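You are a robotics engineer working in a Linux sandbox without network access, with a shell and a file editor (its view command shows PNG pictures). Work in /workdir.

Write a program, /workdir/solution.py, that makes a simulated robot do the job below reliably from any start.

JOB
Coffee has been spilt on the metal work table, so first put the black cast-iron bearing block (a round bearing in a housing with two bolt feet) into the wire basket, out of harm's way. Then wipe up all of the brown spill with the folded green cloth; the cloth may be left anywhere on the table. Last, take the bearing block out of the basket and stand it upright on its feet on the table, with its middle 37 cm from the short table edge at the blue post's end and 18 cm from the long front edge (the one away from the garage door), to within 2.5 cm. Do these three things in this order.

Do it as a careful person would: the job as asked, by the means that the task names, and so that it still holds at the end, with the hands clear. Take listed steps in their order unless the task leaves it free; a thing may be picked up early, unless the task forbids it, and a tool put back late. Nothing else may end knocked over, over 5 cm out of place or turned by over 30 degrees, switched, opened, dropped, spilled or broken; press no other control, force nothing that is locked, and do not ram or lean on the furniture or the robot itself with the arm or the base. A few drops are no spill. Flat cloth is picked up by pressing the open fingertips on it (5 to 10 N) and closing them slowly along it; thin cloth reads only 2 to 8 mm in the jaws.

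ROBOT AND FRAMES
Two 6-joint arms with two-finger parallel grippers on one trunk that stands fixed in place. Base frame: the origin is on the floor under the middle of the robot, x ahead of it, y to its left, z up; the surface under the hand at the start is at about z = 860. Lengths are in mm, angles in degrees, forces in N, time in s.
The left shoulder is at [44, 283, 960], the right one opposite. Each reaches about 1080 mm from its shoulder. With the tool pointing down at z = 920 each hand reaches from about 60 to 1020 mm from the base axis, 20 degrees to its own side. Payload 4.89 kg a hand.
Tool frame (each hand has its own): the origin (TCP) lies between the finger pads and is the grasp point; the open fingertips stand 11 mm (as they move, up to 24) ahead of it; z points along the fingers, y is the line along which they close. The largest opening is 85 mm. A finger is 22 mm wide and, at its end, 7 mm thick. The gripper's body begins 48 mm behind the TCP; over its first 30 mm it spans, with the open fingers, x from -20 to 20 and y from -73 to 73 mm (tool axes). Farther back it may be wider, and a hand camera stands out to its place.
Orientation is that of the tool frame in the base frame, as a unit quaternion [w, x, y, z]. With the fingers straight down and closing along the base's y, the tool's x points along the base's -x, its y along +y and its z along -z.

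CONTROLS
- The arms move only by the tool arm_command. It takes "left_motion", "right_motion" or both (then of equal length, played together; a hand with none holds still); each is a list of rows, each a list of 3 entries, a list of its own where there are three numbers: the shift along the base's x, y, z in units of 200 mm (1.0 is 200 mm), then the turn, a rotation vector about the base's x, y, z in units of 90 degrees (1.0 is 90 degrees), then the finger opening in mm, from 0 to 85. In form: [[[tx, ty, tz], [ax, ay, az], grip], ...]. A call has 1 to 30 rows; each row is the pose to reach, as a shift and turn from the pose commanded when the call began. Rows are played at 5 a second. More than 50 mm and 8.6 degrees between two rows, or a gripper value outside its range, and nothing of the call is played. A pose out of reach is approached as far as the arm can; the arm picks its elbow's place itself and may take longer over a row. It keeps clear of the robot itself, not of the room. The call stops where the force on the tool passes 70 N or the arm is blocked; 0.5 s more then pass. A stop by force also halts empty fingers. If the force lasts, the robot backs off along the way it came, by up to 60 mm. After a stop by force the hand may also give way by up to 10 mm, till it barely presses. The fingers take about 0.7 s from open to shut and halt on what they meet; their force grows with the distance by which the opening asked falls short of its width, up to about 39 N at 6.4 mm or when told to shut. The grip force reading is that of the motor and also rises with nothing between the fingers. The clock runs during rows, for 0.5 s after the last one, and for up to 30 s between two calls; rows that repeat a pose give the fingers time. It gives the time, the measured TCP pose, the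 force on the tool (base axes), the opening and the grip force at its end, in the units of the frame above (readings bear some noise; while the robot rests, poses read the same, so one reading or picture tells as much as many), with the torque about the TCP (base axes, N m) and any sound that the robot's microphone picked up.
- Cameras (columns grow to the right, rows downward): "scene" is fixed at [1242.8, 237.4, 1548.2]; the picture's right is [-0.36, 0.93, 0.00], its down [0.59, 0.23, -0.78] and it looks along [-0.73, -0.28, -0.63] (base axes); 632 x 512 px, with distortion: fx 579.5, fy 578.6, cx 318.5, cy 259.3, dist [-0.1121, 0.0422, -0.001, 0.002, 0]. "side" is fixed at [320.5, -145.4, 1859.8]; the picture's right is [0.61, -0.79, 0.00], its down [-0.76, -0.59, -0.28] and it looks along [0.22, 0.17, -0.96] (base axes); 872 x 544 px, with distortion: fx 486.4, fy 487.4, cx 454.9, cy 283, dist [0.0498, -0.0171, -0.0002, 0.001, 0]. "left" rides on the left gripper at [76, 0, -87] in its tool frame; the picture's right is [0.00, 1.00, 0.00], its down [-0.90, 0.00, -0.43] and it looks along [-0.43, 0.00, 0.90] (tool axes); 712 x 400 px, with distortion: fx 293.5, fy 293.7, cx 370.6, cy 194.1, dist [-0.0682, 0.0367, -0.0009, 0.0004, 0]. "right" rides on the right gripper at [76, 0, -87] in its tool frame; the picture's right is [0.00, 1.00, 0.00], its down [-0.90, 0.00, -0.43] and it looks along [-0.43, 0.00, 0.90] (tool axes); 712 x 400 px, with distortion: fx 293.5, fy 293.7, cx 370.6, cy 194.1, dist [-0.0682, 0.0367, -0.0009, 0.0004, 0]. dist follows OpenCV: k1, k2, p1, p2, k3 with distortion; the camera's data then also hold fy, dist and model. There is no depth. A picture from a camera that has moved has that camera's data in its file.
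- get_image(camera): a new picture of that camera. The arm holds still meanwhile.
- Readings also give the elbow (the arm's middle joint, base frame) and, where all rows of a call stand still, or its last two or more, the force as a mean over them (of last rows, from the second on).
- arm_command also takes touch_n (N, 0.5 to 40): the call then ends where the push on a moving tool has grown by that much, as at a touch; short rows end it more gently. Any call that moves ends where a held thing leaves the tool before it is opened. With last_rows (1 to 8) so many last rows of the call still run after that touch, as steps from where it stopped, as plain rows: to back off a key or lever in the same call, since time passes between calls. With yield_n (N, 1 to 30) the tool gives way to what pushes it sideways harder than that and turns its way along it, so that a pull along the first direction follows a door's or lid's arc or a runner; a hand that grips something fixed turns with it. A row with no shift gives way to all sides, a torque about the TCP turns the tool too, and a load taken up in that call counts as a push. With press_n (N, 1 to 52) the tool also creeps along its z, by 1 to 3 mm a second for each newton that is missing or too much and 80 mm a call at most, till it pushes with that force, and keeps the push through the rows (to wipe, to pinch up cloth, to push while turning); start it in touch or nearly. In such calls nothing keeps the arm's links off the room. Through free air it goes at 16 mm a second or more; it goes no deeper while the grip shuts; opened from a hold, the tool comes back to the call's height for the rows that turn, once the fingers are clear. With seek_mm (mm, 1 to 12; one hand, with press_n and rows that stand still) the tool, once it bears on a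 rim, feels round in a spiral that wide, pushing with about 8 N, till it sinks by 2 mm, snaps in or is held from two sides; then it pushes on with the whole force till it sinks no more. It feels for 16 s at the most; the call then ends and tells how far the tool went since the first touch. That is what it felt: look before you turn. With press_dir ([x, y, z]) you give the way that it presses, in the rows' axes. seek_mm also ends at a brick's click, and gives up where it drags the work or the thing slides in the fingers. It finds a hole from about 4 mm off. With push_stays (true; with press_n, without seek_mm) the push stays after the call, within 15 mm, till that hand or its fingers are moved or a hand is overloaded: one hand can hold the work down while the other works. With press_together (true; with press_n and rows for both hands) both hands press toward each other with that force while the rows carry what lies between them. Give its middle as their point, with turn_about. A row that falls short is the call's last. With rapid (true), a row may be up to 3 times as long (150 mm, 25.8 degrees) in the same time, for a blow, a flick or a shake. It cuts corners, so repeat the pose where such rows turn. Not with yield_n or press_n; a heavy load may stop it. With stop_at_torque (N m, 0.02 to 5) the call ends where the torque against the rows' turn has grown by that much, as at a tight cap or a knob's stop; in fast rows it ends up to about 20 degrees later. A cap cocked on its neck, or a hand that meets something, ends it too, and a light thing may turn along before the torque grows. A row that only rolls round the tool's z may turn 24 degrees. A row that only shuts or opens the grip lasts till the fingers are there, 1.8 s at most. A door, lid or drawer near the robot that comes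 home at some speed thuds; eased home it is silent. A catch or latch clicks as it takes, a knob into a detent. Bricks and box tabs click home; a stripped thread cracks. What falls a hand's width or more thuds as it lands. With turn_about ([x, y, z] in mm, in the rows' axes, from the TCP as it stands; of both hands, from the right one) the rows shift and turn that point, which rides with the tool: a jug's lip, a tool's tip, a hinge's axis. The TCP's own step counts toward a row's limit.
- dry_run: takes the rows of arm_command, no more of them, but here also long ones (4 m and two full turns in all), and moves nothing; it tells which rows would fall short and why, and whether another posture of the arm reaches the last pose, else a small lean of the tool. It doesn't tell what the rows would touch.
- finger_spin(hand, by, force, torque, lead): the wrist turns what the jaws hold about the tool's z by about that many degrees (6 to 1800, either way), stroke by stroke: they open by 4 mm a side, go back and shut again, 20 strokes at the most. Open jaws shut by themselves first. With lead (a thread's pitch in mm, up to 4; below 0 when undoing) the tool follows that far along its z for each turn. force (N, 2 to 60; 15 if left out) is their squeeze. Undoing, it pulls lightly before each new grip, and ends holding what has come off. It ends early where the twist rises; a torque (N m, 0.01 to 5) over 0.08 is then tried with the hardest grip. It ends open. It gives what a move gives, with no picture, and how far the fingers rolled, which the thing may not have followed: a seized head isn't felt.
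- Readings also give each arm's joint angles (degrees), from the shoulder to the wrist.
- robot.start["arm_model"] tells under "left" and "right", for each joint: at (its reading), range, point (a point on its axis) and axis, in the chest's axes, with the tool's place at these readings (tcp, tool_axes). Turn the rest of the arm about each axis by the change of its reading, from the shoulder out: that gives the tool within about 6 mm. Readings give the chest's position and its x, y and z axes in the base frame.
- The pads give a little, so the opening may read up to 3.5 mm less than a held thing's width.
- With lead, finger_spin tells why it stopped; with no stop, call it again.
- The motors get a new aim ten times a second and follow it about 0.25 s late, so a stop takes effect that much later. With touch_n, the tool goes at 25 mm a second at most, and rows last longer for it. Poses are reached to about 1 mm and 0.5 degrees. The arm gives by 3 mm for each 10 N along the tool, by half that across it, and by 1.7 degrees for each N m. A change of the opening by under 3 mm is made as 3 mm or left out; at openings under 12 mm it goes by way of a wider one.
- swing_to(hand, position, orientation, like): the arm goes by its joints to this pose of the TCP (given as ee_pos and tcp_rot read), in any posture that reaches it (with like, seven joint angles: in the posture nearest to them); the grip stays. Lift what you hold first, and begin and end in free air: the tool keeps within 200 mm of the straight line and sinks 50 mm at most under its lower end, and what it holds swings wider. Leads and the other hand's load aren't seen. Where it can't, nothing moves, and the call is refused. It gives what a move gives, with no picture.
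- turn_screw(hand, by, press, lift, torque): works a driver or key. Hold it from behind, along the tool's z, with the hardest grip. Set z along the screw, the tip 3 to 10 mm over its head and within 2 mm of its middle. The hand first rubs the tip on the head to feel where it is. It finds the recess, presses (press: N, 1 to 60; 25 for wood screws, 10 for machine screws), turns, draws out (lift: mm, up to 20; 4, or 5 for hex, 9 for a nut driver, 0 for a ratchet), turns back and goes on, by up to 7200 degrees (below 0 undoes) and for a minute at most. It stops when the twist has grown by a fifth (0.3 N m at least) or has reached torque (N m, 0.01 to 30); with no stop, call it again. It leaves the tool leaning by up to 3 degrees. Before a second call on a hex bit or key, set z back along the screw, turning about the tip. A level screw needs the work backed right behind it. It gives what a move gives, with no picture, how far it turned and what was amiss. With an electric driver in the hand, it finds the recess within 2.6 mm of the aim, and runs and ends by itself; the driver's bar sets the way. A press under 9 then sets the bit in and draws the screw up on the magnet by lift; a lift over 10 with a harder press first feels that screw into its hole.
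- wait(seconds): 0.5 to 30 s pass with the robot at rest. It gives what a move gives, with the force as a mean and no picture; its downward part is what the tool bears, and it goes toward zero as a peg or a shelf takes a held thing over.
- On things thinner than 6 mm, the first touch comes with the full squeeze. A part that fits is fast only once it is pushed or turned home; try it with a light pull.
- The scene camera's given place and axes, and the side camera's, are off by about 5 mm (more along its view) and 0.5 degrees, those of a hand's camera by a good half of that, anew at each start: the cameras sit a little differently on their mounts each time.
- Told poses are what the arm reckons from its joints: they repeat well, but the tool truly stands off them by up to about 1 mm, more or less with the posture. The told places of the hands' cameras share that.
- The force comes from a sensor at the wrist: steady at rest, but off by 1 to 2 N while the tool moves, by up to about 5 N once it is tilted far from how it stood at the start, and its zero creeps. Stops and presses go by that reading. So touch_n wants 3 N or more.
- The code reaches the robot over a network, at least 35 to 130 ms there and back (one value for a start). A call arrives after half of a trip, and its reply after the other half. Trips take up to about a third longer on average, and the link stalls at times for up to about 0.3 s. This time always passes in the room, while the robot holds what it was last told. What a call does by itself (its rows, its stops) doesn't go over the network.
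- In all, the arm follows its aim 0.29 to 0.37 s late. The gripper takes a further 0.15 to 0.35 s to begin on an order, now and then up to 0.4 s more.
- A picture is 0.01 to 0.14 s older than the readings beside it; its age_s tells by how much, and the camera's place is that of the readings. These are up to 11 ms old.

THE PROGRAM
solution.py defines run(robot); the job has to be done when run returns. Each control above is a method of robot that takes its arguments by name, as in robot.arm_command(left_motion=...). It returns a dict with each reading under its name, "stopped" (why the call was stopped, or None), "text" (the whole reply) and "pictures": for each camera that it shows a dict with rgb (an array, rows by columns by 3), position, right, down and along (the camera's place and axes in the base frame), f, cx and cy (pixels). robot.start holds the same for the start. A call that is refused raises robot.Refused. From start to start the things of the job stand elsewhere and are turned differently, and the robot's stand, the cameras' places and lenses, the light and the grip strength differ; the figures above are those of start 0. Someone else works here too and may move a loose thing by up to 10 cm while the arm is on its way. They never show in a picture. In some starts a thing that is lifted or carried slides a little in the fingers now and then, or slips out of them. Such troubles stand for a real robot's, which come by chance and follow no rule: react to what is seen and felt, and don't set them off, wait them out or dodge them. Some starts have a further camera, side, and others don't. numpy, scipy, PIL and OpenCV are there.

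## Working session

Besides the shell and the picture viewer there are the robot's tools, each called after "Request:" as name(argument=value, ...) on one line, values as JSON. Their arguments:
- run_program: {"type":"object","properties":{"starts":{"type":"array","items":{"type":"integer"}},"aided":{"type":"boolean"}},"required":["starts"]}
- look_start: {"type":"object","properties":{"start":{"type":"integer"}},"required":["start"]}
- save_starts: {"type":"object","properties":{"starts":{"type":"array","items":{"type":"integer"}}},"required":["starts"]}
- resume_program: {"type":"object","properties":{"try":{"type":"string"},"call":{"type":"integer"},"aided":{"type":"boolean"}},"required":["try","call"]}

Start 0 reads:
clock: 0.0
left_ee_pos: [510.0, 232.8, 1117.8]
left_tcp_rot: [0.0, 0.0, 1.0, 0.0]
left_contact_force: [0.0, 0.0, 0.0]
left_ft_torque: [0.0, 0.0, 0.0]
left_gripper_width: 85.1
left_grip_force: 0.1
left_joint angles: [6.6, -3.1, 0.0, 96.7, 93.6, 90.0, 6.6]
left_elbow: [37.0, 415.8, 1384.0]
right_ee_pos: [541.6, -270.3, 1202.9]
right_tcp_rot: [0.001, 0.001, 1.0, 0.0]
right_contact_force: [0.0, 0.0, 0.0]
right_ft_torque: [0.0, 0.0, 0.0]
right_gripper_width: 85.1
right_grip_force: 0.0
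right_joint angles: [1.9, -0.2, 0.0, 81.5, 81.4, 90.0, 2.0]
right_elbow: [58.0, -413.0, 1385.0]
chest position: [-0.1, 0.1, 960.0]
chest axes: [[1.0, -0.0002, 0.0], [0.0002, 1.0, 0.0], [0.0, 0.0, 1.0]]
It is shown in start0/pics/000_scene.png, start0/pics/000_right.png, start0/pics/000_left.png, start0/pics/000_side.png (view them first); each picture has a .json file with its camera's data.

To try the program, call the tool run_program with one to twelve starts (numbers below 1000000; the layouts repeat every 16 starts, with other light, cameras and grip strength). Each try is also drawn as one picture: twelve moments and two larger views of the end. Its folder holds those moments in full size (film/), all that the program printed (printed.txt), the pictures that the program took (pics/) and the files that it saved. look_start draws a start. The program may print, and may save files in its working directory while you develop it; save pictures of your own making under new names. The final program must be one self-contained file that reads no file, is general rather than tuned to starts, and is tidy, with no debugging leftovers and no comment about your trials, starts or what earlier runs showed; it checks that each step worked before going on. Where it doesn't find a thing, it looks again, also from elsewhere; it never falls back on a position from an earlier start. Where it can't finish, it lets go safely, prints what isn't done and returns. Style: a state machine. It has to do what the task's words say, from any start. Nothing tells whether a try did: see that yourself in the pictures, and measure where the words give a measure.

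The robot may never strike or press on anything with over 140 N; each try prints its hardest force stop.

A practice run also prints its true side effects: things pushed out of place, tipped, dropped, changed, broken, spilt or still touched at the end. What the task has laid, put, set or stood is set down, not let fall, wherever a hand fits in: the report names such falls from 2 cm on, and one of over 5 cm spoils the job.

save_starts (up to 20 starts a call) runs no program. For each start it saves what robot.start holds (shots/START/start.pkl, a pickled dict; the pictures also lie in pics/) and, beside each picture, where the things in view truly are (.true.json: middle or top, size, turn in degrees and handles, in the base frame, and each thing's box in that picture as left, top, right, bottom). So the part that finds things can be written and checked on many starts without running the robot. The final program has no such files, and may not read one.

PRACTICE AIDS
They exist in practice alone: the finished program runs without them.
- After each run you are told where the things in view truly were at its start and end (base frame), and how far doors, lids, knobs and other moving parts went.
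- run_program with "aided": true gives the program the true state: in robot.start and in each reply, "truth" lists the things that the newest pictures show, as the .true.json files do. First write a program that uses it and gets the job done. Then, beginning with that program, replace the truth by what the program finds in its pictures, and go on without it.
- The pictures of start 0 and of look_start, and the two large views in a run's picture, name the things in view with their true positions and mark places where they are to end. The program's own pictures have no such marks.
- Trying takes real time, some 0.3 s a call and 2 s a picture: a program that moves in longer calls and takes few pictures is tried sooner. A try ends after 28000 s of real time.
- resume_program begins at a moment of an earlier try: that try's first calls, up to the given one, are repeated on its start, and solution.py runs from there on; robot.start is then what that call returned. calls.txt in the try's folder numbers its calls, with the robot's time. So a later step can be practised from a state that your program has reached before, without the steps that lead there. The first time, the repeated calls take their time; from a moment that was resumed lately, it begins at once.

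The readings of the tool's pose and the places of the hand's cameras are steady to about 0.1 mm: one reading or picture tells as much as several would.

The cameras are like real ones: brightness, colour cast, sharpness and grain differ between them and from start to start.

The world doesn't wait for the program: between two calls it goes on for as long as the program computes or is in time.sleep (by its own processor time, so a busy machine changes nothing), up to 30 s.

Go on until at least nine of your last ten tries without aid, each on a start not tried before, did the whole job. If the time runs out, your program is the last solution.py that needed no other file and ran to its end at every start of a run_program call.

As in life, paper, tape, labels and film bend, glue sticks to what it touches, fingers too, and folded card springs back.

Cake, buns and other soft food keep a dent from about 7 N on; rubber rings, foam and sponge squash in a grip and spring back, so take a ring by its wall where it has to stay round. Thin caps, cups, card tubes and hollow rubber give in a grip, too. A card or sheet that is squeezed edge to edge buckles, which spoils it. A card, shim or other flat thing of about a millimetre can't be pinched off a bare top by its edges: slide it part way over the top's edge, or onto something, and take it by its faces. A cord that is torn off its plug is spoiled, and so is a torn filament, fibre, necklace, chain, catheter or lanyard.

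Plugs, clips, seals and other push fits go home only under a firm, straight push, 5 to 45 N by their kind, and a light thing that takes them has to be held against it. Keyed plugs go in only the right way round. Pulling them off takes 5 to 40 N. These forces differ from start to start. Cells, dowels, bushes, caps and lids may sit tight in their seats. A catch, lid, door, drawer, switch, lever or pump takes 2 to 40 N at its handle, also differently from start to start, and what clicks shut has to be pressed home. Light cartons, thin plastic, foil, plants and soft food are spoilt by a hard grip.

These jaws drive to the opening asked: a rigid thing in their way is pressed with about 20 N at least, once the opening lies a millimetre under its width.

```bash
cd /workdir; ls -laR . | head -50; cat start0/pics/*.json; nproc; free -g; python3 -c "import cv2, scipy, numpy; print(cv2.__version__, scipy.__version__, numpy.__version__)"
```

```text
.:
total 16
drwxr-xr-x  4 agent agent 4096 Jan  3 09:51 .
drwxr-xr-x 22 root  root  4096 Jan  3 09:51 ..
drwxr-xr-x  2 agent agent 4096 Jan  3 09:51 pics
drwxr-xr-x  3 agent agent 4096 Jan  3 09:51 start0

./pics:
total 8
drwxr-xr-x 2 agent agent 4096 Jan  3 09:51 .
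drwxr-xr-x 4 agent agent 4096 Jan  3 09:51 ..

./start0:
total 12
drwxr-xr-x 3 agent agent 4096 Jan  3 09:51 .
drwxr-xr-x 4 agent agent 4096 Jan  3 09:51 ..
drwxr-xr-x 2 agent agent 4096 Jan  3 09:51 pics

./start0/pics:
total 2056
drwxr-xr-x 2 agent agent   4096 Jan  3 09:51 .
drwxr-xr-x 3 agent agent   4096 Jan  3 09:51 ..
-rw-r--r-- 1 agent agent    274 Jan  1  1970 000_left.json
-rw-r--r-- 1 agent agent 407859 Jan  1  1970 000_left.png
-rw-r--r-- 1 agent agent    274 Jan  1  1970 000_right.json
-rw-r--r-- 1 agent agent 398947 Jan  1  1970 000_right.png
-rw-r--r-- 1 agent agent    274 Jan  1  1970 000_scene.json
-rw-r--r-- 1 agent agent 451856 Jan  1  1970 000_scene.png
-rw-r--r-- 1 agent agent    272 Jan  1  1970 000_side.json
-rw-r--r-- 1 agent agent 811049 Jan  1  1970 000_side.png
{"position": [434.5, 232.4, 1205.5], "right": [0.0024, 1.0, -0.0007], "down": [0.9024, -0.0019, 0.4309], "along": [0.4309, -0.0016, -0.9024], "f": 293.5, "cx": 370.6, "cy": 194.1, "fy": 293.7, "dist": [-0.0682, 0.0367, -0.0009, 0.0004, 0], "model": "radial", "age_s": 0.043}{"position": [466.2, -270.0, 1290.0], "right": [0.0038, 1.0, -0.0011], "down": [0.9016, -0.0031, 0.4325], "along": [0.4325, -0.0026, -0.9016], "f": 293.5, "cx": 370.6, "cy": 194.1, "fy": 293.7, "dist": [-0.0682, 0.0367, -0.0009, 0.0004, 0], "model": "radial", "age_s": 0.03}{"position": [1242.8, 237.4, 1548.2], "right": [-0.3587, 0.9335, 0.0], "down": [0.5879, 0.2259, -0.7768], "along": [-0.7251, -0.2786, -0.6298], "f": 579.5, "cx": 318.5, "cy": 259.3, "fy": 578.6, "dist": [-0.1121, 0.0422, -0.001, 0.002, 0], "model": "radial", "age_s": 0.048}{"position": [320.5, -145.4, 1859.8], "right": [0.6112, -0.7915, 0.0], "down": [-0.7599, -0.5867, -0.2799], "along": [0.2215, 0.171, -0.96], "f": 486.4, "cx": 454.9, "cy": 283.0, "fy":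 487.4, "dist": [0.0498, -0.0171, -0.0002, 0.001, 0], "model": "radial", "age_s": 0.051}2
               total        used        free      shared  buff/cache   available
Mem:               3           0           3           0           0           3
Swap:              0           0           0
4.12.0 1.16.1 2.3.5
```

View /workdir/start0/pics/000_scene.png

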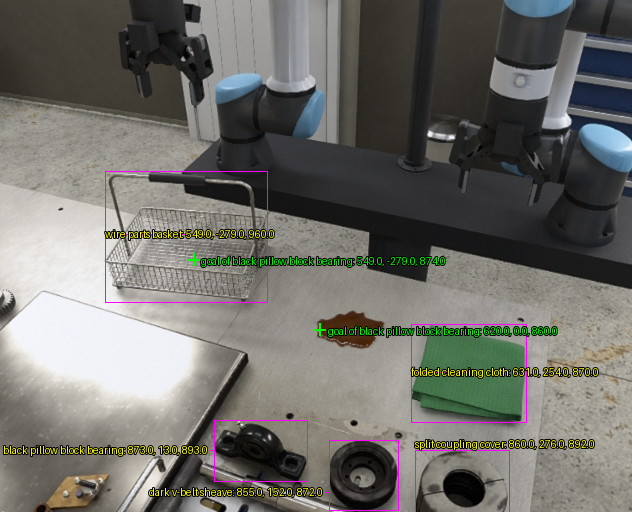

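View /workdir/start0/pics/000_side.png

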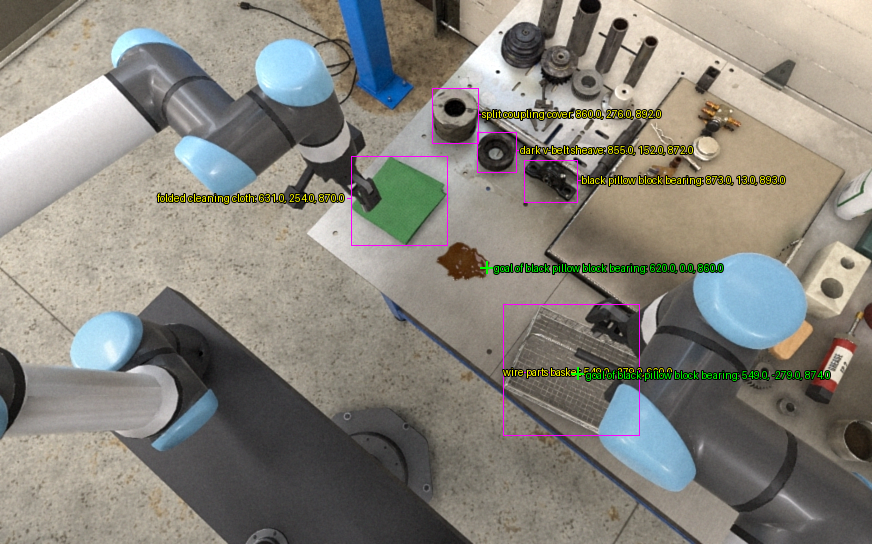

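View /workdir/start0/pics/000_left.png

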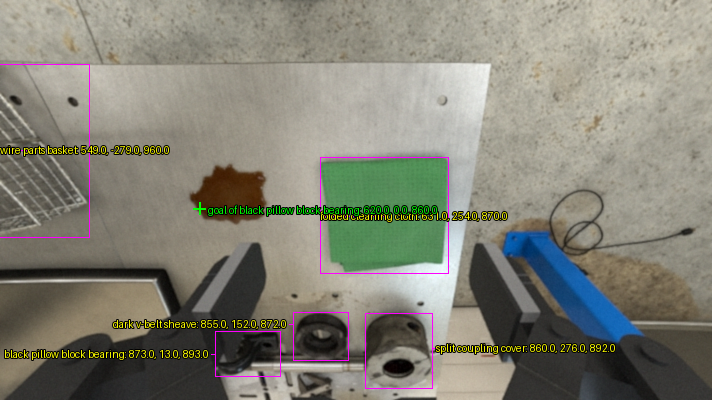

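View /workdir/start0/pics/000_right.png

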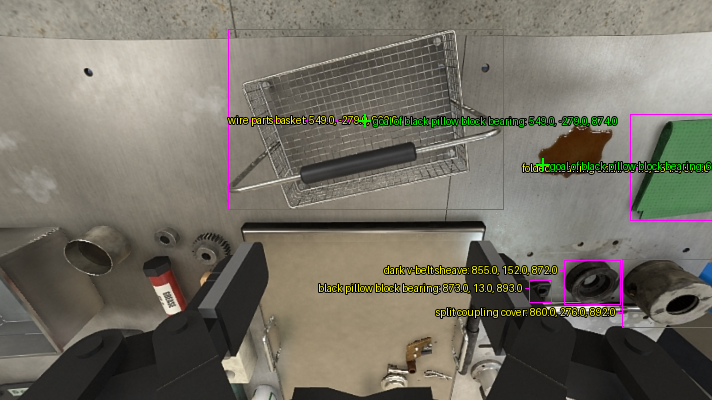

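Request:
save_starts(starts=[0,1,2,3,4,5,6,7,8,9,10,11,12,13,14,15])

```text
shots/0: start.pkl, pics/000_scene.true.json, pics/000_right.true.json, pics/000_left.true.json, pics/000_side.true.json
shots/1: start.pkl, pics/000_scene.true.json, pics/000_right.true.json, pics/000_left.true.json, pics/000_side.true.json
shots/2: start.pkl, pics/000_scene.true.json, pics/000_right.true.json, pics/000_left.true.json, pics/000_side.true.json
shots/3: start.pkl, pics/000_scene.true.json, pics/000_right.true.json, pics/000_left.true.json, pics/000_side.true.json
shots/4: start.pkl, pics/000_scene.true.json, pics/000_right.true.json, pics/000_left.true.json, pics/000_side.true.json
shots/5: start.pkl, pics/000_scene.true.json, pics/000_right.true.json, pics/000_left.true.json, pics/000_side.true.json
shots/6: start.pkl, pics/000_scene.true.json, pics/000_right.true.json, pics/000_left.true.json, pics/000_side.true.json
shots/7: start.pkl, pics/000_scene.true.json, pics/000_right.true.json, pics/000_left.true.json, pics/000_side.true.json
shots/8: start.pkl, pics/000_scene.true.json, pics/000_right.true.json, pics/000_left.true.json, pics/000_side.true.json
shots/9: start.pkl, pics/000_scene.true.json, pics/000_right.true.json, pics/000_left.true.json, pics/000_side.true.json
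shots/10: start.pkl, pics/000_scene.true.json, pics/000_right.true.json, pics/000_left.true.json, pics/000_side.true.json
shots/11: start.pkl, pics/000_scene.true.json, pics/000_right.true.json, pics/000_left.true.json, pics/000_side.true.json
shots/12: start.pkl, pics/000_scene.true.json, pics/000_right.true.json, pics/000_left.true.json, pics/000_side.true.json
shots/13: start.pkl, pics/000_scene.true.json, pics/000_right.true.json, pics/000_left.true.json, pics/000_side.true.json
shots/14: start.pkl, pics/000_scene.true.json, pics/000_right.true.json, pics/000_left.true.json, pics/000_side.true.json
shots/15: start.pkl, pics/000_scene.true.json, pics/000_right.true.json, pics/000_left.true.json, pics/000_side.true.json
```

```bash
cd /workdir; ls -R shots/0 shots/1; cat shots/0/pics/000_scene.true.json; echo; cat shots/0/pics/000_side.true.json; python3 -c "
import pickle
s=pickle.load(open('shots/0/start.pkl','rb'))
for k,v in s.items():
    if k=='pictures':
        for c,p in v.items(): print(c,{a:(b if a!='rgb' else b.shape) for a,b in p.items()})
    else: print(k, repr(v))
"
```

```text
shots/0:
pics
start.pkl

shots/0/pics:
000_left.json
000_left.png
000_left.true.json
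000_right.json
000_right.png
000_right.true.json
000_scene.json
000_scene.png
000_scene.true.json
000_side.json
000_side.png
000_side.true.json

shots/1:
pics
start.pkl

shots/1/pics:
000_left.json
000_left.png
000_left.true.json
000_right.json
000_right.png
000_right.true.json
000_scene.json
000_scene.png
000_scene.true.json
000_side.json
000_side.png
000_side.true.json
{"time_s": 0.0, "things": [{"name": "black pillow block bearing", "centre": [873.0, 13.0, 893.0], "size": [125.0, 32.0, 66.0], "yaw": -90.0, "tilt": 0, "foot_top_z": [860.0, 926.0], "box": [214, 420, 307, 481]}, {"name": "wire parts basket", "top": [549.0, -279.0, 874.0], "size": [162.0, 242.0], "yaw": -167.0}, {"name": "folded cleaning cloth", "centre": [631.0, 254.0, 870.0], "size": [161.0, 168.0, 20.0], "yaw": 94.0, "tilt": 0, "foot_top_z": [860.0, 880.0], "box": [411, 324, 526, 422]}, {"name": "table front strip", "top": [575.0, -420.0, 860.0], "size": [1500.0, 250.0], "yaw": -90.0}, {"name": "wire parts basket", "centre": [549.0, -279.0, 960.0], "size": [174.0, 261.0, 200.0], "yaw": -167.0, "tilt": 0, "foot_top_z": [860.0, 1060.0], "handles": [[549.0, -279.0, 1052.0]], "box": [105, 171, 267, 302]}, {"name": "split coupling cover", "centre": [860.0, 276.0, 892.0], "size": [102.0, 102.0, 64.0], "yaw": -90.0, "tilt": 0, "foot_top_z": [860.0, 924.0], "box": [415, 450, 509, 526]}, {"name": "dark v-belt sheave", "centre": [855.0, 152.0, 872.0], "size": [87.0, 87.0, 24.0], "yaw": -90.0, "tilt": 0, "foot_top_z": [860.0, 884.0], "box": [329, 440, 398, 510]}]}
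{"time_s": 0.0, "things": [{"name": "black pillow block bearing", "centre": [873.0, 13.0, 893.0], "size": [125.0, 32.0, 66.0], "yaw": -90.0, "tilt": 0, "foot_top_z": [860.0, 926.0], "box": [524, 160, 577, 202]}, {"name": "wire parts basket", "top": [549.0, -279.0, 874.0], "size": [162.0, 242.0], "yaw": -167.0}, {"name": "folded cleaning cloth", "centre": [631.0, 254.0, 870.0], "size": [161.0, 168.0, 20.0], "yaw": 94.0, "tilt": 0, "foot_top_z": [860.0, 880.0], "box": [351, 156, 447, 245]}, {"name": "table front strip", "top": [575.0, -420.0, 860.0], "size": [1500.0, 250.0], "yaw": -90.0}, {"name": "wire parts basket", "centre": [549.0, -279.0, 960.0], "size": [174.0, 261.0, 200.0], "yaw": -167.0, "tilt": 0, "foot_top_z": [860.0, 1060.0], "handles": [[549.0, -279.0, 1052.0]], "box": [503, 304, 639, 435]}, {"name": "split coupling cover", "centre": [860.0, 276.0, 892.0], "size": [102.0, 102.0, 64.0], "yaw": -90.0, "tilt": 0, "foot_top_z": [860.0, 924.0], "box": [432, 88, 478, 143]}, {"name": "dark v-belt sheave", "centre": [855.0, 152.0, 872.0], "size": [87.0, 87.0, 24.0], "yaw": -90.0, "tilt": 0, "foot_top_z": [860.0, 884.0], "box": [477, 132, 516, 172]}]}stopped None
text 'clock: 0.0\nleft_ee_pos: [510.0, 232.8, 1117.8]\nleft_tcp_rot: [0.0, 0.0, 1.0, 0.0]\nleft_contact_force: [0.0, 0.0, 0.0]\nleft_ft_torque: [0.0, 0.0, 0.0]\nleft_gripper_width: 85.1\nleft_grip_force: 0.1\nleft_joint angles: [6.6, -3.1, 0.0, 96.7, 93.6, 90.0, 6.6]\nleft_elbow: [37.0, 415.8, 1384.0]\nright_ee_pos: [541.6, -270.3, 1202.9]\nright_tcp_rot: [0.001, 0.001, 1.0, 0.0]\nright_contact_force: [0.0, 0.0, 0.0]\nright_ft_torque: [0.0, 0.0, 0.0]\nright_gripper_width: 85.1\nright_grip_force: 0.0\nright_joint angles: [1.9, -0.2, 0.0, 81.5, 81.4, 90.0, 2.0]\nright_elbow: [58.0, -413.0, 1385.0]\nchest position: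 [-0.1, 0.1, 960.0]\nchest axes: [[1.0, -0.0002, 0.0], [0.0002, 1.0, 0.0], [0.0, 0.0, 1.0]]'
clock 0.0
left_ee_pos [510.0, 232.8, 1117.8]
left_tcp_rot [0.0, 0.0, 1.0, 0.0]
left_contact_force [0.0, 0.0, 0.0]
left_ft_torque [0.0, 0.0, 0.0]
left_gripper_width 85.1
left_grip_force 0.1
left_joint angles [6.6, -3.1, 0.0, 96.7, 93.6, 90.0, 6.6]
left_elbow [37.0, 415.8, 1384.0]
right_ee_pos [541.6, -270.3, 1202.9]
right_tcp_rot [0.001, 0.001, 1.0, 0.0]
right_contact_force [0.0, 0.0, 0.0]
right_ft_torque [0.0, 0.0, 0.0]
right_gripper_width 85.1
right_grip_force 0.0
right_joint angles [1.9, -0.2, 0.0, 81.5, 81.4, 90.0, 2.0]
right_elbow [58.0, -413.0, 1385.0]
chest position [-0.1, 0.1, 960.0]
chest axes [[1.0, -0.0002, 0.0], [0.0002, 1.0, 0.0], [0.0, 0.0, 1.0]]
scene {'position': array([1242.8,  237.4, 1548.2]), 'right': array([-0.3587,  0.9335,  0.    ]), 'down': array([ 0.5879,  0.2259, -0.7768]), 'along': array([-0.7251, -0.2786, -0.6298]), 'f': 579.5, 'cx': 318.5, 'cy': 259.3, 'fy': 578.6, 'dist': array([-0.1121,  0.0422, -0.001 ,  0.002 ,  0.    ]), 'model': 'radial', 'age_s': 0.048, 'rgb': (512, 632, 3)}
right {'position': array([ 466.2, -270. , 1290. ]), 'right': array([ 0.0038,  1.    , -0.0011]), 'down': array([ 0.9016, -0.0031,  0.4325]), 'along': array([ 0.4325, -0.0026, -0.9016]), 'f': 293.5, 'cx': 370.6, 'cy': 194.1, 'fy': 293.7, 'dist': array([-0.0682,  0.0367, -0.0009,  0.0004,  0.    ]), 'model': 'radial', 'age_s': 0.03, 'rgb': (400, 712, 3)}
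left {'position': array([ 434.5,  232.4, 1205.5]), 'right': array([ 2.4e-03,  1.0e+00, -7.0e-04]), 'down': array([ 0.9024, -0.0019,  0.4309]), 'along': array([ 0.4309, -0.0016, -0.9024]), 'f': 293.5, 'cx': 370.6, 'cy': 194.1, 'fy': 293.7, 'dist': array([-0.0682,  0.0367, -0.0009,  0.0004,  0.    ]), 'model': 'radial', 'age_s': 0.043, 'rgb': (400, 712, 3)}
side {'position': array([ 320.5, -145.4, 1859.8]), 'right': array([ 0.6112, -0.7915,  0.    ]), 'down': array([-0.7599, -0.5867, -0.2799]), 'along': array([ 0.2215,  0.171 , -0.96  ]), 'f': 486.4, 'cx': 454.9, 'cy': 283.0, 'fy': 487.4, 'dist': array([ 0.0498, -0.0171, -0.0002,  0.001 ,  0.    ]), 'model': 'radial', 'age_s': 0.051, 'rgb': (544, 872, 3)}
arm_model {'left': {'at': [6.63, -3.06, 0.0, 96.67, 93.62, 90.0, 6.62], 'range': [[-170.0, 170.0], [-95.0, 112.0], [0.0, 0.0], [2.0, 164.0], [-66.0, 273.0], [-170.0, 170.0], [-175.0, 175.0]], 'point': [[60.0, 420.0, 0.0], [44.1, 282.9, 0.0], [44.1, 282.9, 0.0], [36.7, 415.7, 424.4], [425.3, 370.5, 399.7], [410.6, 244.3, 399.7], [510.0, 232.8, 299.7]], 'axis': [[0.0, 0.0, -1.0], [0.1154, 0.9933, 0.0], [0.0, 0.0, 0.0], [0.1154, 0.9933, 0.0], [-0.1154, -0.9933, 0.0], [0.9933, -0.1154, 0.0002], [-0.0002, 0.0, 1.0]], 'slides': [False, False, False, False, False, False, False], 'tcp': [510.0, 232.8, 157.7], 'tool_axes': [[-1.0, 0.0002, -0.0002], [0.0002, 1.0, 0.0], [0.0002, 0.0, -1.0]]}, 'right': {'at': [1.89, -0.21, 0.0, 81.46, 81.36, 90.03, 1.97], 'range': [[-170.0, 170.0], [-95.0, 112.0], [0.0, 0.0], [2.0, 164.0], [-66.0, 273.0], [-170.0, 170.0], [-175.0, 175.0]], 'point': [[60.0, -420.0, 0.0], [55.5, -282.1, 0.0], [55.5, -282.1, 0.0], [58.2, -413.1, 425.0], [445.4, -400.3, 484.6], [441.3, -273.4, 484.6], [541.4, -270.1, 384.8]], 'axis': [[0.0, 0.0, 1.0], [-0.0329, 0.9995, 0.0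], [0.0, 0.0, 0.0], [-0.0329, 0.9995, 0.0], [0.0329, -0.9995, 0.0], [-0.9995, -0.0329, -0.002], [0.002, -0.0004, -1.0]], 'slides': [False, False, False, False, False, False, False], 'tcp': [541.7, -270.2, 242.8], 'tool_axes': [[-1.0, 0.0015, -0.002], [0.0015, 1.0, -0.0004], [0.002, -0.0004, -1.0]]}}
```

```bash
cd /workdir; cat > dump.py <<'E'
import pickle,json,glob,os,sys
import numpy as np
for i in map(int,sys.argv[1:]):
    s=pickle.load(open(f'shots/{i}/start.pkl','rb'))
    print('==',i,list(s['pictures']), s['left_ee_pos'],s['left_tcp_rot'],s['right_ee_pos'],s['right_tcp_rot'],s['chest position'])
    print('   scene',s['pictures']['scene']['position'],s['pictures']['scene']['along'],s['pictures']['scene']['rgb'].shape,s['pictures']['scene']['f'],'hand',s['pictures']['left']['rgb'].shape,s['pictures']['left']['f'],s['pictures']['left']['position']-np.array(s['left_ee_pos']),s['pictures']['left']['along'])
    th={}
    for f in glob.glob(f'shots/{i}/pics/*.true.json'):
        for t in json.load(open(f))['things']:
            th[t['name']+('_top' if 'top' in t else '')]=t
    for k in sorted(th):
        t=th[k]; print('     ',k,t.get('centre',t.get('top')),t['size'],t['yaw'],t.get('handles',''))
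E
python3 dump.py $(seq 0 15)
```

```text
== 0 ['scene', 'right', 'left', 'side'] [510.0, 232.8, 1117.8] [0.0, 0.0, 1.0, 0.0] [541.6, -270.3, 1202.9] [0.001, 0.001, 1.0, 0.0] [-0.1, 0.1, 960.0]
   scene [1242.8  237.4 1548.2] [-0.7251 -0.2786 -0.6298] (512, 632, 3) 579.5 hand (400, 712, 3) 293.5 [-75.5  -0.4  87.7] [ 0.4309 -0.0016 -0.9024]
      black pillow block bearing [873.0, 13.0, 893.0] [125.0, 32.0, 66.0] -90.0 
      dark v-belt sheave [855.0, 152.0, 872.0] [87.0, 87.0, 24.0] -90.0 
      folded cleaning cloth [631.0, 254.0, 870.0] [161.0, 168.0, 20.0] 94.0 
      split coupling cover [860.0, 276.0, 892.0] [102.0, 102.0, 64.0] -90.0 
      table front strip_top [575.0, -420.0, 860.0] [1500.0, 250.0] -90.0 
      wire parts basket [549.0, -279.0, 960.0] [174.0, 261.0, 200.0] -167.0 [[549.0, -279.0, 1052.0]]
      wire parts basket_top [549.0, -279.0, 874.0] [162.0, 242.0] -167.0 
== 1 ['scene', 'right', 'left', 'side'] [626.4, 333.2, 1111.3] [0.0, 0.0, 1.0, 0.0] [520.3, -206.7, 1155.7] [0.0, 0.0, 1.0, -0.001] [-0.1, -0.0, 960.0]
   scene [1156.6 -581.5 1929.4] [-0.4887  0.4271 -0.7608] (512, 632, 3) 617.5 hand (400, 712, 3) 293.5 [-75.3  -0.3  87.7] [ 4.310e-01  2.000e-04 -9.023e-01]Traceback (most recent call last):
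  File "/workdir/dump.py", line 12, in <module>
    t=th[k]; print('     ',k,t.get('centre',t.get('top')),t['size'],t['yaw'],t.get('handles',''))
                                                          ~^^^^^^^^
KeyError: 'size'
```

```bash
cd /workdir; mkdir -p v; cat > mont.py <<'E'
import cv2,sys,numpy as np
def mont(files,out,cols=4,w=480,h=360,labels=None):
    ims=[]
    for k,f in enumerate(files):
        im=cv2.imread(f) if isinstance(f,str) else f
        c=np.zeros((h,w,3),np.uint8)
        if im is not None:
            s=min(w/im.shape[1],h/im.shape[0]); im=cv2.resize(im,None,fx=s,fy=s,interpolation=cv2.INTER_AREA if s<1 else cv2.INTER_CUBIC)
            im=im[:h,:w]
            c[:im.shape[0],:im.shape[1]]=im
        cv2.putText(c,str(labels[k]) if labels else (f[-28:] if isinstance(f,str) else str(k)),(4,14),0,0.45,(0,255,255),1)
        ims.append(c)
    while len(ims)%cols: ims.append(np.zeros((h,w,3),np.uint8))
    cv2.imwrite(out,np.vstack([np.hstack(ims[i:i+cols]) for i in range(0,len(ims),cols)]))
if __name__=='__main__':
    mont(sys.argv[5:],sys.argv[1],int(sys.argv[2]),int(sys.argv[3]),int(sys.argv[4]))
E
python3 mont.py v/scene.png 4 480 380 $(for i in $(seq 0 15); do echo shots/$i/pics/000_scene.png; done)
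python3 mont.py v/left.png 4 480 300 $(for i in $(seq 0 15); do echo shots/$i/pics/000_left.png; done)
python3 mont.py v/right.png 4 480 300 $(for i in $(seq 0 15); do echo shots/$i/pics/000_right.png; done)
```

```text
(no output)
```

```bash
cd /workdir; sed -i "s/t\['size'\],t\['yaw'\],t.get('handles','')/t.get('size',t),t.get('yaw'),t.get('handles','')/" dump.py; python3 dump.py $(seq 0 15)
```

```text
== 0 ['scene', 'right', 'left', 'side'] [510.0, 232.8, 1117.8] [0.0, 0.0, 1.0, 0.0] [541.6, -270.3, 1202.9] [0.001, 0.001, 1.0, 0.0] [-0.1, 0.1, 960.0]
   scene [1242.8  237.4 1548.2] [-0.7251 -0.2786 -0.6298] (512, 632, 3) 579.5 hand (400, 712, 3) 293.5 [-75.5  -0.4  87.7] [ 0.4309 -0.0016 -0.9024]
      black pillow block bearing [873.0, 13.0, 893.0] [125.0, 32.0, 66.0] -90.0 
      dark v-belt sheave [855.0, 152.0, 872.0] [87.0, 87.0, 24.0] -90.0 
      folded cleaning cloth [631.0, 254.0, 870.0] [161.0, 168.0, 20.0] 94.0 
      split coupling cover [860.0, 276.0, 892.0] [102.0, 102.0, 64.0] -90.0 
      table front strip_top [575.0, -420.0, 860.0] [1500.0, 250.0] -90.0 
      wire parts basket [549.0, -279.0, 960.0] [174.0, 261.0, 200.0] -167.0 [[549.0, -279.0, 1052.0]]
      wire parts basket_top [549.0, -279.0, 874.0] [162.0, 242.0] -167.0 
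== 1 ['scene', 'right', 'left', 'side'] [626.4, 333.2, 1111.3] [0.0, 0.0, 1.0, 0.0] [520.3, -206.7, 1155.7] [0.0, 0.0, 1.0, -0.001] [-0.1, -0.0, 960.0]
   scene [1156.6 -581.5 1929.4] [-0.4887  0.4271 -0.7608] (512, 632, 3) 617.5 hand (400, 712, 3) 293.5 [-75.3  -0.3  87.7] [ 4.310e-01  2.000e-04 -9.023e-01]
      bearing inner ring [853.0, 14.0, 892.0] {'name': 'bearing inner ring', 'centre': [853.0, 14.0, 892.0], 'moves': 'turns', 'axis': [1.0, 0.0, 0.0], 'pivot': [855.0, 14.0, 892.0], 'now': 0.0, 'shut_open': [0.0, 360.0], 'box': [133, 279, 158, 298]} None 
      black pillow block bearing [855.0, 14.0, 893.0] [125.0, 32.0, 66.0] -90.0 
      dark v-belt sheave [855.0, 152.0, 872.0] [87.0, 87.0, 24.0] -90.0 
      folded cleaning cloth [592.0, 235.0, 870.0] [161.0, 168.0, 20.0] 128.0 
      polished stepped shaft [922.0, 126.0, 873.0] [344.0, 27.0, 27.0] -90.0 
      split coupling cover [860.0, 276.0, 892.0] [102.0, 102.0, 64.0] -90.0 
      table front strip_top [575.0, -420.0, 860.0] [1500.0, 250.0] -90.0 
      wire parts basket [570.0, -260.0, 960.0] [174.0, 261.0, 200.0] 0.0 [[570.0, -260.0, 1052.0]]
      wire parts basket_top [570.0, -260.0, 874.0] [162.0, 242.0] 0.0 
== 2 ['scene', 'right', 'left', 'side'] [591.1, 305.3, 1151.6] [0.0, -0.001, 1.0, -0.001] [524.6, -197.7, 1192.5] [0.0, 0.0, 1.0, 0.0] [-0.2, -0.1, 959.9]
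   scene [1308.9  387.4 1475.8] [-0.7604 -0.3582 -0.5417] (512, 632, 3) 597.4 hand (400, 712, 3) 293.5 [-75.6  -0.4  87.7] [ 0.43   -0.0014 -0.9028]
      black pillow block bearing [923.0, 63.0, 893.0] [125.0, 32.0, 66.0] -90.0 
      dark v-belt sheave [905.0, 202.0, 872.0] [87.0, 87.0, 24.0] -90.0 
      folded cleaning cloth [665.0, 301.0, 870.0] [161.0, 168.0, 20.0] -14.0 
      split coupling cover [910.0, 326.0, 892.0] [102.0, 102.0, 64.0] -90.0 
      table front strip_top [625.0, -370.0, 860.0] [1500.0, 250.0] -90.0 
      wire parts basket [620.0, -210.0, 960.0] [174.0, 261.0, 200.0] 0.0 [[620.0, -210.0, 1052.0]]
      wire parts basket_top [620.0, -210.0, 874.0] [162.0, 242.0] 0.0 
== 3 ['scene', 'right', 'left', 'side'] [491.9, 268.9, 1198.3] [0.0, 0.0, 1.0, 0.0] [538.2, -262.0, 1182.0] [0.0, -0.003, 1.0, 0.001] [0.2, -0.2, 959.9]
   scene [1242.   202.1 1618.7] [-0.6719 -0.2285 -0.7045] (512, 632, 3) 560.6 hand (400, 712, 3) 293.5 [-75.6  -0.1  87.7] [ 0.432  -0.0016 -0.9018]
      black pillow block bearing [923.0, 13.0, 893.0] [125.0, 32.0, 66.0] -90.0 
      folded cleaning cloth [711.0, 227.0, 870.0] [161.0, 168.0, 20.0] 143.0 
      table front strip_top [625.0, -420.0, 860.0] [1500.0, 250.0] -90.0 
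      wire parts basket [601.0, -245.0, 960.0] [174.0, 261.0, 200.0] -63.0 [[601.0, -245.0, 1052.0]]
      wire parts basket_top [601.0, -245.0, 874.0] [162.0, 242.0] -63.0 
== 4 ['scene', 'right', 'left', 'side'] [579.4, 229.2, 1159.8] [0.0, 0.0, 1.0, 0.0] [575.9, -284.9, 1155.1] [0.0, 0.001, 1.0, 0.0] [-0.1, 0.1, 960.2]
   scene [1053.5  -88.5 1690.4] [-0.5739  0.047  -0.8175] (512, 632, 3) 547.6 hand (400, 712, 3) 293.5 [-75.3  -0.4  87.8] [ 0.4296  0.0013 -0.9031]
      bearing inner ring [805.0, -18.0, 892.0] {'name': 'bearing inner ring', 'centre': [805.0, -18.0, 892.0], 'moves': 'turns', 'axis': [1.0, 0.0, 0.0], 'pivot': [807.0, -18.0, 892.0], 'now': 0.0, 'shut_open': [0.0, 360.0], 'box': [203, 260, 224, 277]} None 
      black pillow block bearing [807.0, -18.0, 893.0] [125.0, 32.0, 66.0] -90.0 
      dark v-belt sheave [805.0, 102.0, 872.0] [87.0, 87.0, 24.0] -90.0 
      folded cleaning cloth [577.0, 215.0, 870.0] [161.0, 168.0, 20.0] -77.0 
      polished stepped shaft [872.0, 76.0, 873.0] [344.0, 27.0, 27.0] -90.0 
      split coupling cover [810.0, 226.0, 892.0] [102.0, 102.0, 64.0] -90.0 
      table front strip_top [525.0, -470.0, 860.0] [1500.0, 250.0] -90.0 
      wire parts basket [506.0, -307.0, 960.0] [174.0, 261.0, 200.0] -85.0 [[506.0, -307.0, 1052.0]]
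      wire parts basket_top [506.0, -307.0, 874.0] [162.0, 242.0] -85.0 
== 5 ['scene', 'right', 'left', 'side'] [512.5, 226.2, 1114.6] [0.0, 0.0, 1.0, 0.0] [546.0, -126.1, 1123.7] [0.0, 0.0, 1.0, 0.0] [-0.1, -0.3, 960.0]
   scene [1127.2 -132.5 1594.2] [-0.697   0.1233 -0.7064] (512, 632, 3) 524.3 hand (400, 712, 3) 293.5 [-75.2  -0.5  87.8] [ 0.4306 -0.0011 -0.9026]
      bearing inner ring [802.0, 53.0, 892.0] {'name': 'bearing inner ring', 'centre': [802.0, 53.0, 892.0], 'moves': 'turns', 'axis': [1.0, 0.0, 0.0], 'pivot': [804.0, 53.0, 892.0], 'now': 0.0, 'shut_open': [0.0, 360.0], 'box': [241, 311, 263, 330]} None 
      black pillow block bearing [804.0, 53.0, 893.0] [125.0, 32.0, 66.0] -90.0 
      dark v-belt sheave [804.0, 202.0, 872.0] [87.0, 87.0, 24.0] -90.0 
      folded cleaning cloth [463.0, 286.0, 870.0] [161.0, 168.0, 20.0] -179.0 
      polished stepped shaft [872.0, 177.0, 873.0] [344.0, 27.0, 27.0] -90.0 
      split coupling cover [810.0, 326.0, 892.0] [102.0, 102.0, 64.0] -90.0 
      table front strip_top [525.0, -370.0, 860.0] [1500.0, 250.0] -90.0 
      wire parts basket [520.0, -210.0, 960.0] [174.0, 261.0, 200.0] 0.0 [[520.0, -210.0, 1052.0]]
      wire parts basket_top [520.0, -210.0, 874.0] [162.0, 242.0] 0.0 
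== 6 ['scene', 'right', 'left', 'side'] [532.1, 176.2, 1175.7] [0.0, 0.0, 1.0, 0.0] [572.3, -257.1, 1160.5] [0.0, 0.0, 1.0, 0.0] [-0.0, -0.0, 960.1]
   scene [1240.7    6.4 1629.1] [-0.6678 -0.018  -0.7441] (512, 632, 3) 542.2 hand (400, 712, 3) 293.5 [-75.5  -0.4  87.8] [ 0.4298  0.0012 -0.903 ]
      black pillow block bearing [923.0, 13.0, 893.0] [125.0, 32.0, 66.0] -90.0 
      folded cleaning cloth [715.0, 227.0, 870.0] [161.0, 168.0, 20.0] -16.0 
      table front strip_top [625.0, -420.0, 860.0] [1500.0, 250.0] -90.0 
      wire parts basket [586.0, -239.0, 954.0] [174.0, 261.0, 200.0] 94.0 [[581.0, -239.0, 1046.0]]
      wire parts basket_top [590.0, -239.0, 868.0] [162.0, 242.0] 94.0 
== 7 ['scene', 'right', 'left', 'side'] [473.1, 300.8, 1177.4] [0.0, 0.0, 1.0, 0.0] [540.2, -150.0, 1163.6] [0.001, 0.0, 1.0, 0.0] [0.2, 0.2, 960.0]
   scene [1050.6  324.5 1726.8] [-0.5319 -0.2978 -0.7927] (512, 632, 3) 525.1 hand (400, 712, 3) 293.5 [-75.1  -0.7  87.7] [ 4.296e-01 -8.000e-04 -9.031e-01]
      black pillow block bearing [873.0, 63.0, 893.0] [125.0, 32.0, 66.0] -90.0 
      folded cleaning cloth [567.0, 279.0, 870.0] [161.0, 168.0, 20.0] 130.0 
      table front strip_top [575.0, -370.0, 860.0] [1500.0, 250.0] -90.0 
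      wire parts basket [541.0, -201.0, 960.0] [174.0, 261.0, 200.0] -24.0 [[541.0, -201.0, 1052.0]]
      wire parts basket_top [541.0, -201.0, 874.0] [162.0, 242.0] -24.0 
== 8 ['scene', 'right', 'left', 'side'] [540.3, 147.2, 1134.8] [0.001, -0.001, 1.0, -0.001] [507.3, -238.0, 1104.3] [0.0, 0.0, 1.0, 0.0] [0.1, -0.1, 960.0]
   scene [1293.   424.6 1894.2] [-0.5998 -0.3554 -0.7169] (512, 632, 3) 617.5 hand (400, 712, 3) 293.5 [-75.6  -0.5  87.9] [ 0.4326 -0.0017 -0.9016]
      bearing inner ring [853.0, -22.0, 892.0] {'name': 'bearing inner ring', 'centre': [853.0, -22.0, 892.0], 'moves': 'turns', 'axis': [1.0, 0.0, 0.0], 'pivot': [855.0, -22.0, 892.0], 'now': 0.0, 'shut_open': [0.0, 360.0], 'box': [255, 308, 275, 326]} None 
      black pillow block bearing [855.0, -22.0, 893.0] [125.0, 32.0, 66.0] -90.0 
      dark v-belt sheave [855.0, 102.0, 872.0] [87.0, 87.0, 24.0] -90.0 
      folded cleaning cloth [545.0, 227.0, 870.0] [161.0, 168.0, 20.0] -175.0 
      split coupling cover [860.0, 226.0, 892.0] [102.0, 102.0, 64.0] -90.0 
      table front strip_top [575.0, -470.0, 860.0] [1500.0, 250.0] -90.0 
      wire parts basket [570.0, -310.0, 960.0] [174.0, 261.0, 200.0] 0.0 [[570.0, -310.0, 1052.0]]
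      wire parts basket_top [570.0, -310.0, 874.0] [162.0, 242.0] 0.0 
== 9 ['scene', 'right', 'left', 'side'] [554.6, 332.6, 1131.0] [0.0, -0.001, 1.0, 0.0] [537.8, -158.2, 1161.0] [-0.001, 0.0, 1.0, 0.0] [0.2, 0.1, 960.0]
   scene [1037.1 -266.1 1713.2] [-0.5244  0.2794 -0.8043] (512, 632, 3) 547.7 hand (400, 712, 3) 293.5 [-75.6  -0.5  87.6] [ 4.291e-01  4.000e-04 -9.033e-01]
      black pillow block bearing [873.0, 63.0, 893.0] [125.0, 32.0, 66.0] -90.0 
      dark v-belt sheave [854.0, 202.0, 872.0] [87.0, 87.0, 24.0] -90.0 
      folded cleaning cloth [632.0, 287.0, 870.0] [161.0, 168.0, 20.0] 101.0 
      split coupling cover [860.0, 326.0, 892.0] [102.0, 102.0, 64.0] -90.0 
      table front strip_top [575.0, -370.0, 860.0] [1500.0, 250.0] -90.0 
      wire parts basket [553.0, -220.0, 960.0] [174.0, 261.0, 200.0] -76.0 [[553.0, -220.0, 1052.0]]
      wire parts basket_top [553.0, -220.0, 874.0] [162.0, 242.0] -76.0 
== 10 ['scene', 'right', 'left', 'side'] [506.0, 241.8, 1085.7] [0.001, 0.0, 1.0, 0.0] [616.7, -281.6, 1073.8] [0.001, 0.0, 1.0, 0.0] [-0.1, -0.0, 960.2]
   scene [ 930.5  489.2 1617. ] [-0.4365 -0.5567 -0.7068] (512, 632, 3) 559.0 hand (400, 712, 3) 293.5 [-75.4  -0.4  87.8] [ 0.4325 -0.0012 -0.9016]
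      bearing inner ring [868.0, 30.0, 892.0] {'name': 'bearing inner ring', 'centre': [868.0, 30.0, 892.0], 'moves': 'turns', 'axis': [1.0, 0.0, 0.0], 'pivot': [870.0, 30.0, 892.0], 'now': 0.0, 'shut_open': [0.0, 360.0], 'box': [234, 355, 246, 371]} None 
      black pillow block bearing [870.0, 30.0, 893.0] [125.0, 32.0, 66.0] -90.0 
      dark v-belt sheave [855.0, 152.0, 872.0] [87.0, 87.0, 24.0] -90.0 
      folded cleaning cloth [613.0, 234.0, 870.0] [161.0, 168.0, 20.0] -59.0 
      scrubbing brush [865.0, -565.0, 877.0] [95.0, 36.0, 34.0] -8.0 
      set-screw shaft collar [750.0, -630.0, 867.0] [37.0, 37.0, 14.0] -90.0 
      split coupling cover [860.0, 276.0, 892.0] [102.0, 102.0, 64.0] -90.0 
      stainless tank lid [1000.0, -282.0, 891.0] [410.0, 556.0, 62.0] -90.0 [[1000.0, -89.0, 916.0], [1000.0, -475.0, 916.0]]
      steel spur gear [775.0, -555.0, 874.0] [64.0, 64.0, 28.0] -90.0 
      table front strip_top [575.0, -420.0, 860.0] [1500.0, 250.0] -90.0 
      wire parts basket [552.0, -259.0, 960.0] [174.0, 261.0, 200.0] 172.0 [[552.0, -259.0, 1052.0]]
      wire parts basket_top [552.0, -259.0, 874.0] [162.0, 242.0] 172.0 
== 11 ['scene', 'right', 'left', 'side'] [494.3, 264.6, 1170.0] [0.0, 0.0, 1.0, 0.0] [575.6, -166.4, 1140.6] [0.0, 0.0, 1.0, 0.0] [-0.1, 0.2, 959.9]
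   scene [1258.9 -158.8 1558.1] [-0.7307  0.1476 -0.6665] (512, 632, 3) 571.5 hand (400, 712, 3) 293.5 [-75.4  -0.6  87.7] [ 0.4298  0.002  -0.9029]
      bearing inner ring [871.0, 13.0, 892.0] {'name': 'bearing inner ring', 'centre': [871.0, 13.0, 892.0], 'moves': 'turns', 'axis': [1.0, 0.0, 0.0], 'pivot': [873.0, 13.0, 892.0], 'now': 0.0, 'shut_open': [0.0, 360.0]} None 
      black pillow block bearing [873.0, 13.0, 893.0] [125.0, 32.0, 66.0] -90.0 
      folded cleaning cloth [653.0, 267.0, 870.0] [161.0, 168.0, 20.0] -84.0 
      table front strip_top [575.0, -420.0, 860.0] [1500.0, 250.0] -90.0 
      wire parts basket [536.0, -246.0, 960.0] [174.0, 261.0, 200.0] 13.0 [[536.0, -246.0, 1052.0]]
      wire parts basket_top [536.0, -246.0, 874.0] [162.0, 242.0] 13.0 
== 12 ['scene', 'right', 'left', 'side'] [521.3, 206.2, 1140.2] [0.0, 0.0, 1.0, 0.0] [589.0, -250.9, 1091.8] [0.0, 0.0, 1.0, 0.0] [0.2, -0.1, 959.9]
   scene [1449.2 -493.4 1726.9] [-0.7197  0.3529 -0.5978] (512, 632, 3) 617.5 hand (400, 712, 3) 293.5 [-75.2  -0.6  87.9] [ 4.301e-01 -2.000e-04 -9.028e-01]
      bearing inner ring [852.0, 20.0, 892.0] {'name': 'bearing inner ring', 'centre': [852.0, 20.0, 892.0], 'moves': 'turns', 'axis': [1.0, 0.0, 0.0], 'pivot': [854.0, 20.0, 892.0], 'now': 0.0, 'shut_open': [0.0, 360.0], 'box': [252, 317, 268, 335]} None 
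      black pillow block bearing [854.0, 20.0, 893.0] [125.0, 32.0, 66.0] -90.0 
      dark v-belt sheave [855.0, 152.0, 872.0] [87.0, 87.0, 24.0] -90.0 
      folded cleaning cloth [621.0, 226.0, 870.0] [161.0, 168.0, 20.0] -141.0 
      split coupling cover [860.0, 276.0, 892.0] [102.0, 102.0, 64.0] -90.0 
      steel spur gear [775.0, -555.0, 874.0] [64.0, 64.0, 28.0] -90.0 
      table front strip_top [575.0, -420.0, 860.0] [1500.0, 250.0] -90.0 
      wire parts basket [568.0, -272.0, 960.0] [174.0, 261.0, 200.0] -178.0 [[568.0, -272.0, 1052.0]]
      wire parts basket_top [568.0, -272.0, 874.0] [162.0, 242.0] -178.0 
== 13 ['scene', 'right', 'left', 'side'] [556.1, 242.1, 1129.1] [0.0, 0.0, 1.0, 0.0] [510.3, -231.2, 1203.9] [0.001, 0.0, 1.0, 0.001] [0.0, -0.1, 960.0]
   scene [1164.7 -692.  1859.2] [-0.5165  0.4973 -0.6971] (512, 632, 3) 617.5 hand (400, 712, 3) 293.5 [-75.4  -0.5  87.8] [ 0.4309 -0.0011 -0.9023]
      bearing inner ring [821.0, 13.0, 892.0] {'name': 'bearing inner ring', 'centre': [821.0, 13.0, 892.0], 'moves': 'turns', 'axis': [1.0, 0.0, 0.0], 'pivot': [823.0, 13.0, 892.0], 'now': 0.0, 'shut_open': [0.0, 360.0]} None 
      black pillow block bearing [823.0, 13.0, 893.0] [125.0, 32.0, 66.0] -90.0 
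      dark v-belt sheave [805.0, 152.0, 872.0] [87.0, 87.0, 24.0] -90.0 
      folded cleaning cloth [577.0, 273.0, 870.0] [161.0, 168.0, 20.0] 166.0 
      polished stepped shaft [872.0, 126.0, 873.0] [344.0, 27.0, 27.0] -90.0 
      split coupling cover [810.0, 276.0, 892.0] [102.0, 102.0, 64.0] -90.0 
      table front strip_top [525.0, -420.0, 860.0] [1500.0, 250.0] -90.0 
      wire parts basket [508.0, -275.0, 960.0] [174.0, 261.0, 200.0] -174.0 [[508.0, -275.0, 1052.0]]
      wire parts basket_top [508.0, -275.0, 874.0] [162.0, 242.0] -174.0 
== 14 ['scene', 'right', 'left', 'side'] [503.7, 246.1, 1090.4] [0.0, 0.001, 1.0, 0.0] [518.8, -212.4, 1157.2] [0.001, 0.0, 1.0, 0.0] [0.0, 0.0, 960.0]
   scene [ 959.4  437.3 1662.3] [-0.4665 -0.4815 -0.742 ] (512, 632, 3) 561.1 hand (400, 712, 3) 293.5 [-75.4  -0.3  87.8] [ 4.307e-01 -9.000e-04 -9.025e-01]
      black pillow block bearing [856.0, -2.0, 893.0] [125.0, 32.0, 66.0] -90.0 
      dark v-belt sheave [855.0, 152.0, 872.0] [87.0, 87.0, 24.0] -90.0 
      folded cleaning cloth [642.0, 251.0, 870.0] [161.0, 168.0, 20.0] 60.0 
      split coupling cover [860.0, 276.0, 892.0] [102.0, 102.0, 64.0] -90.0 
      table front strip_top [575.0, -420.0, 860.0] [1500.0, 250.0] -90.0 
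      wire parts basket [561.0, -244.0, 960.0] [174.0, 261.0, 200.0] -146.0 [[561.0, -244.0, 1052.0]]
      wire parts basket_top [561.0, -244.0, 874.0] [162.0, 242.0] -146.0 
== 15 ['scene', 'right', 'left', 'side'] [663.9, 393.3, 1072.1] [0.0, 0.0, 1.0, 0.0] [532.8, -172.5, 1112.5] [0.0, 0.0, 1.0, 0.001] [0.1, -0.0, 959.9]
   scene [1159.1 -381.2 1472.9] [-0.6798  0.4472 -0.5813] (512, 632, 3) 546.2 hand (400, 712, 3) 293.5 [-75.3  -0.4  87.8] [ 0.4305  0.0016 -0.9025]
      bearing inner ring [811.0, 77.0, 892.0] {'name': 'bearing inner ring', 'centre': [811.0, 77.0, 892.0], 'moves': 'turns', 'axis': [1.0, 0.0, 0.0], 'pivot': [813.0, 77.0, 892.0], 'now': 0.0, 'shut_open': [0.0, 360.0], 'box': [85, 249, 119, 270]} None 
      black pillow block bearing [813.0, 77.0, 893.0] [125.0, 32.0, 66.0] -90.0 
      dark v-belt sheave [805.0, 202.0, 872.0] [87.0, 87.0, 24.0] -90.0 
      folded cleaning cloth [596.0, 319.0, 870.0] [161.0, 168.0, 20.0] 115.0 
      long puller jaw [928.0, 185.0, 868.0] {'name': 'long puller jaw', 'centre': [928.0, 185.0, 868.0], 'moves': 'turns', 'axis': [0.0, 0.0, -1.0], 'pivot': [940.0, 204.0, 868.0], 'now': -0.0, 'shut_open': [-4.0, 45.0]} None 
      polished stepped shaft [872.0, 176.0, 873.0] [344.0, 27.0, 27.0] -90.0 
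      puller forcing screw [1007.0, 211.0, 868.0] {'name': 'puller forcing screw', 'centre': [1007.0, 211.0, 868.0], 'handles': [[1025.0, 224.0, 868.0]], 'moves': 'turns', 'axis': [-0.83, -0.56, 0.0], 'pivot': [956.0, 177.0, 868.0], 'now': 1440.0, 'shut_open': [0.0, 6912.0], 'box': [244, 348, 272, 371]} None [[1025.0, 224.0, 868.0]]
      short puller jaw [949.0, 153.0, 868.0] {'name': 'short puller jaw', 'centre': [949.0, 153.0, 868.0], 'moves': 'turns', 'axis': [0.0, 0.0, 1.0], 'pivot': [974.0, 151.0, 868.0], 'now': -0.0, 'shut_open': [-4.0, 45.0]} None 
      split coupling cover [810.0, 326.0, 892.0] [102.0, 102.0, 64.0] -90.0 
      table front strip_top [525.0, -370.0, 860.0] [1500.0, 250.0] -90.0 
      two-jaw gear puller [966.0, 183.0, 871.0] [36.0, 74.0, 22.0] -146.0 
      wire parts basket [515.0, -198.0, 960.0] [174.0, 261.0, 200.0] -25.0 [[515.0, -198.0, 1052.0]]
      wire parts basket_top [515.0, -198.0, 874.0] [162.0, 242.0] -25.0 
```

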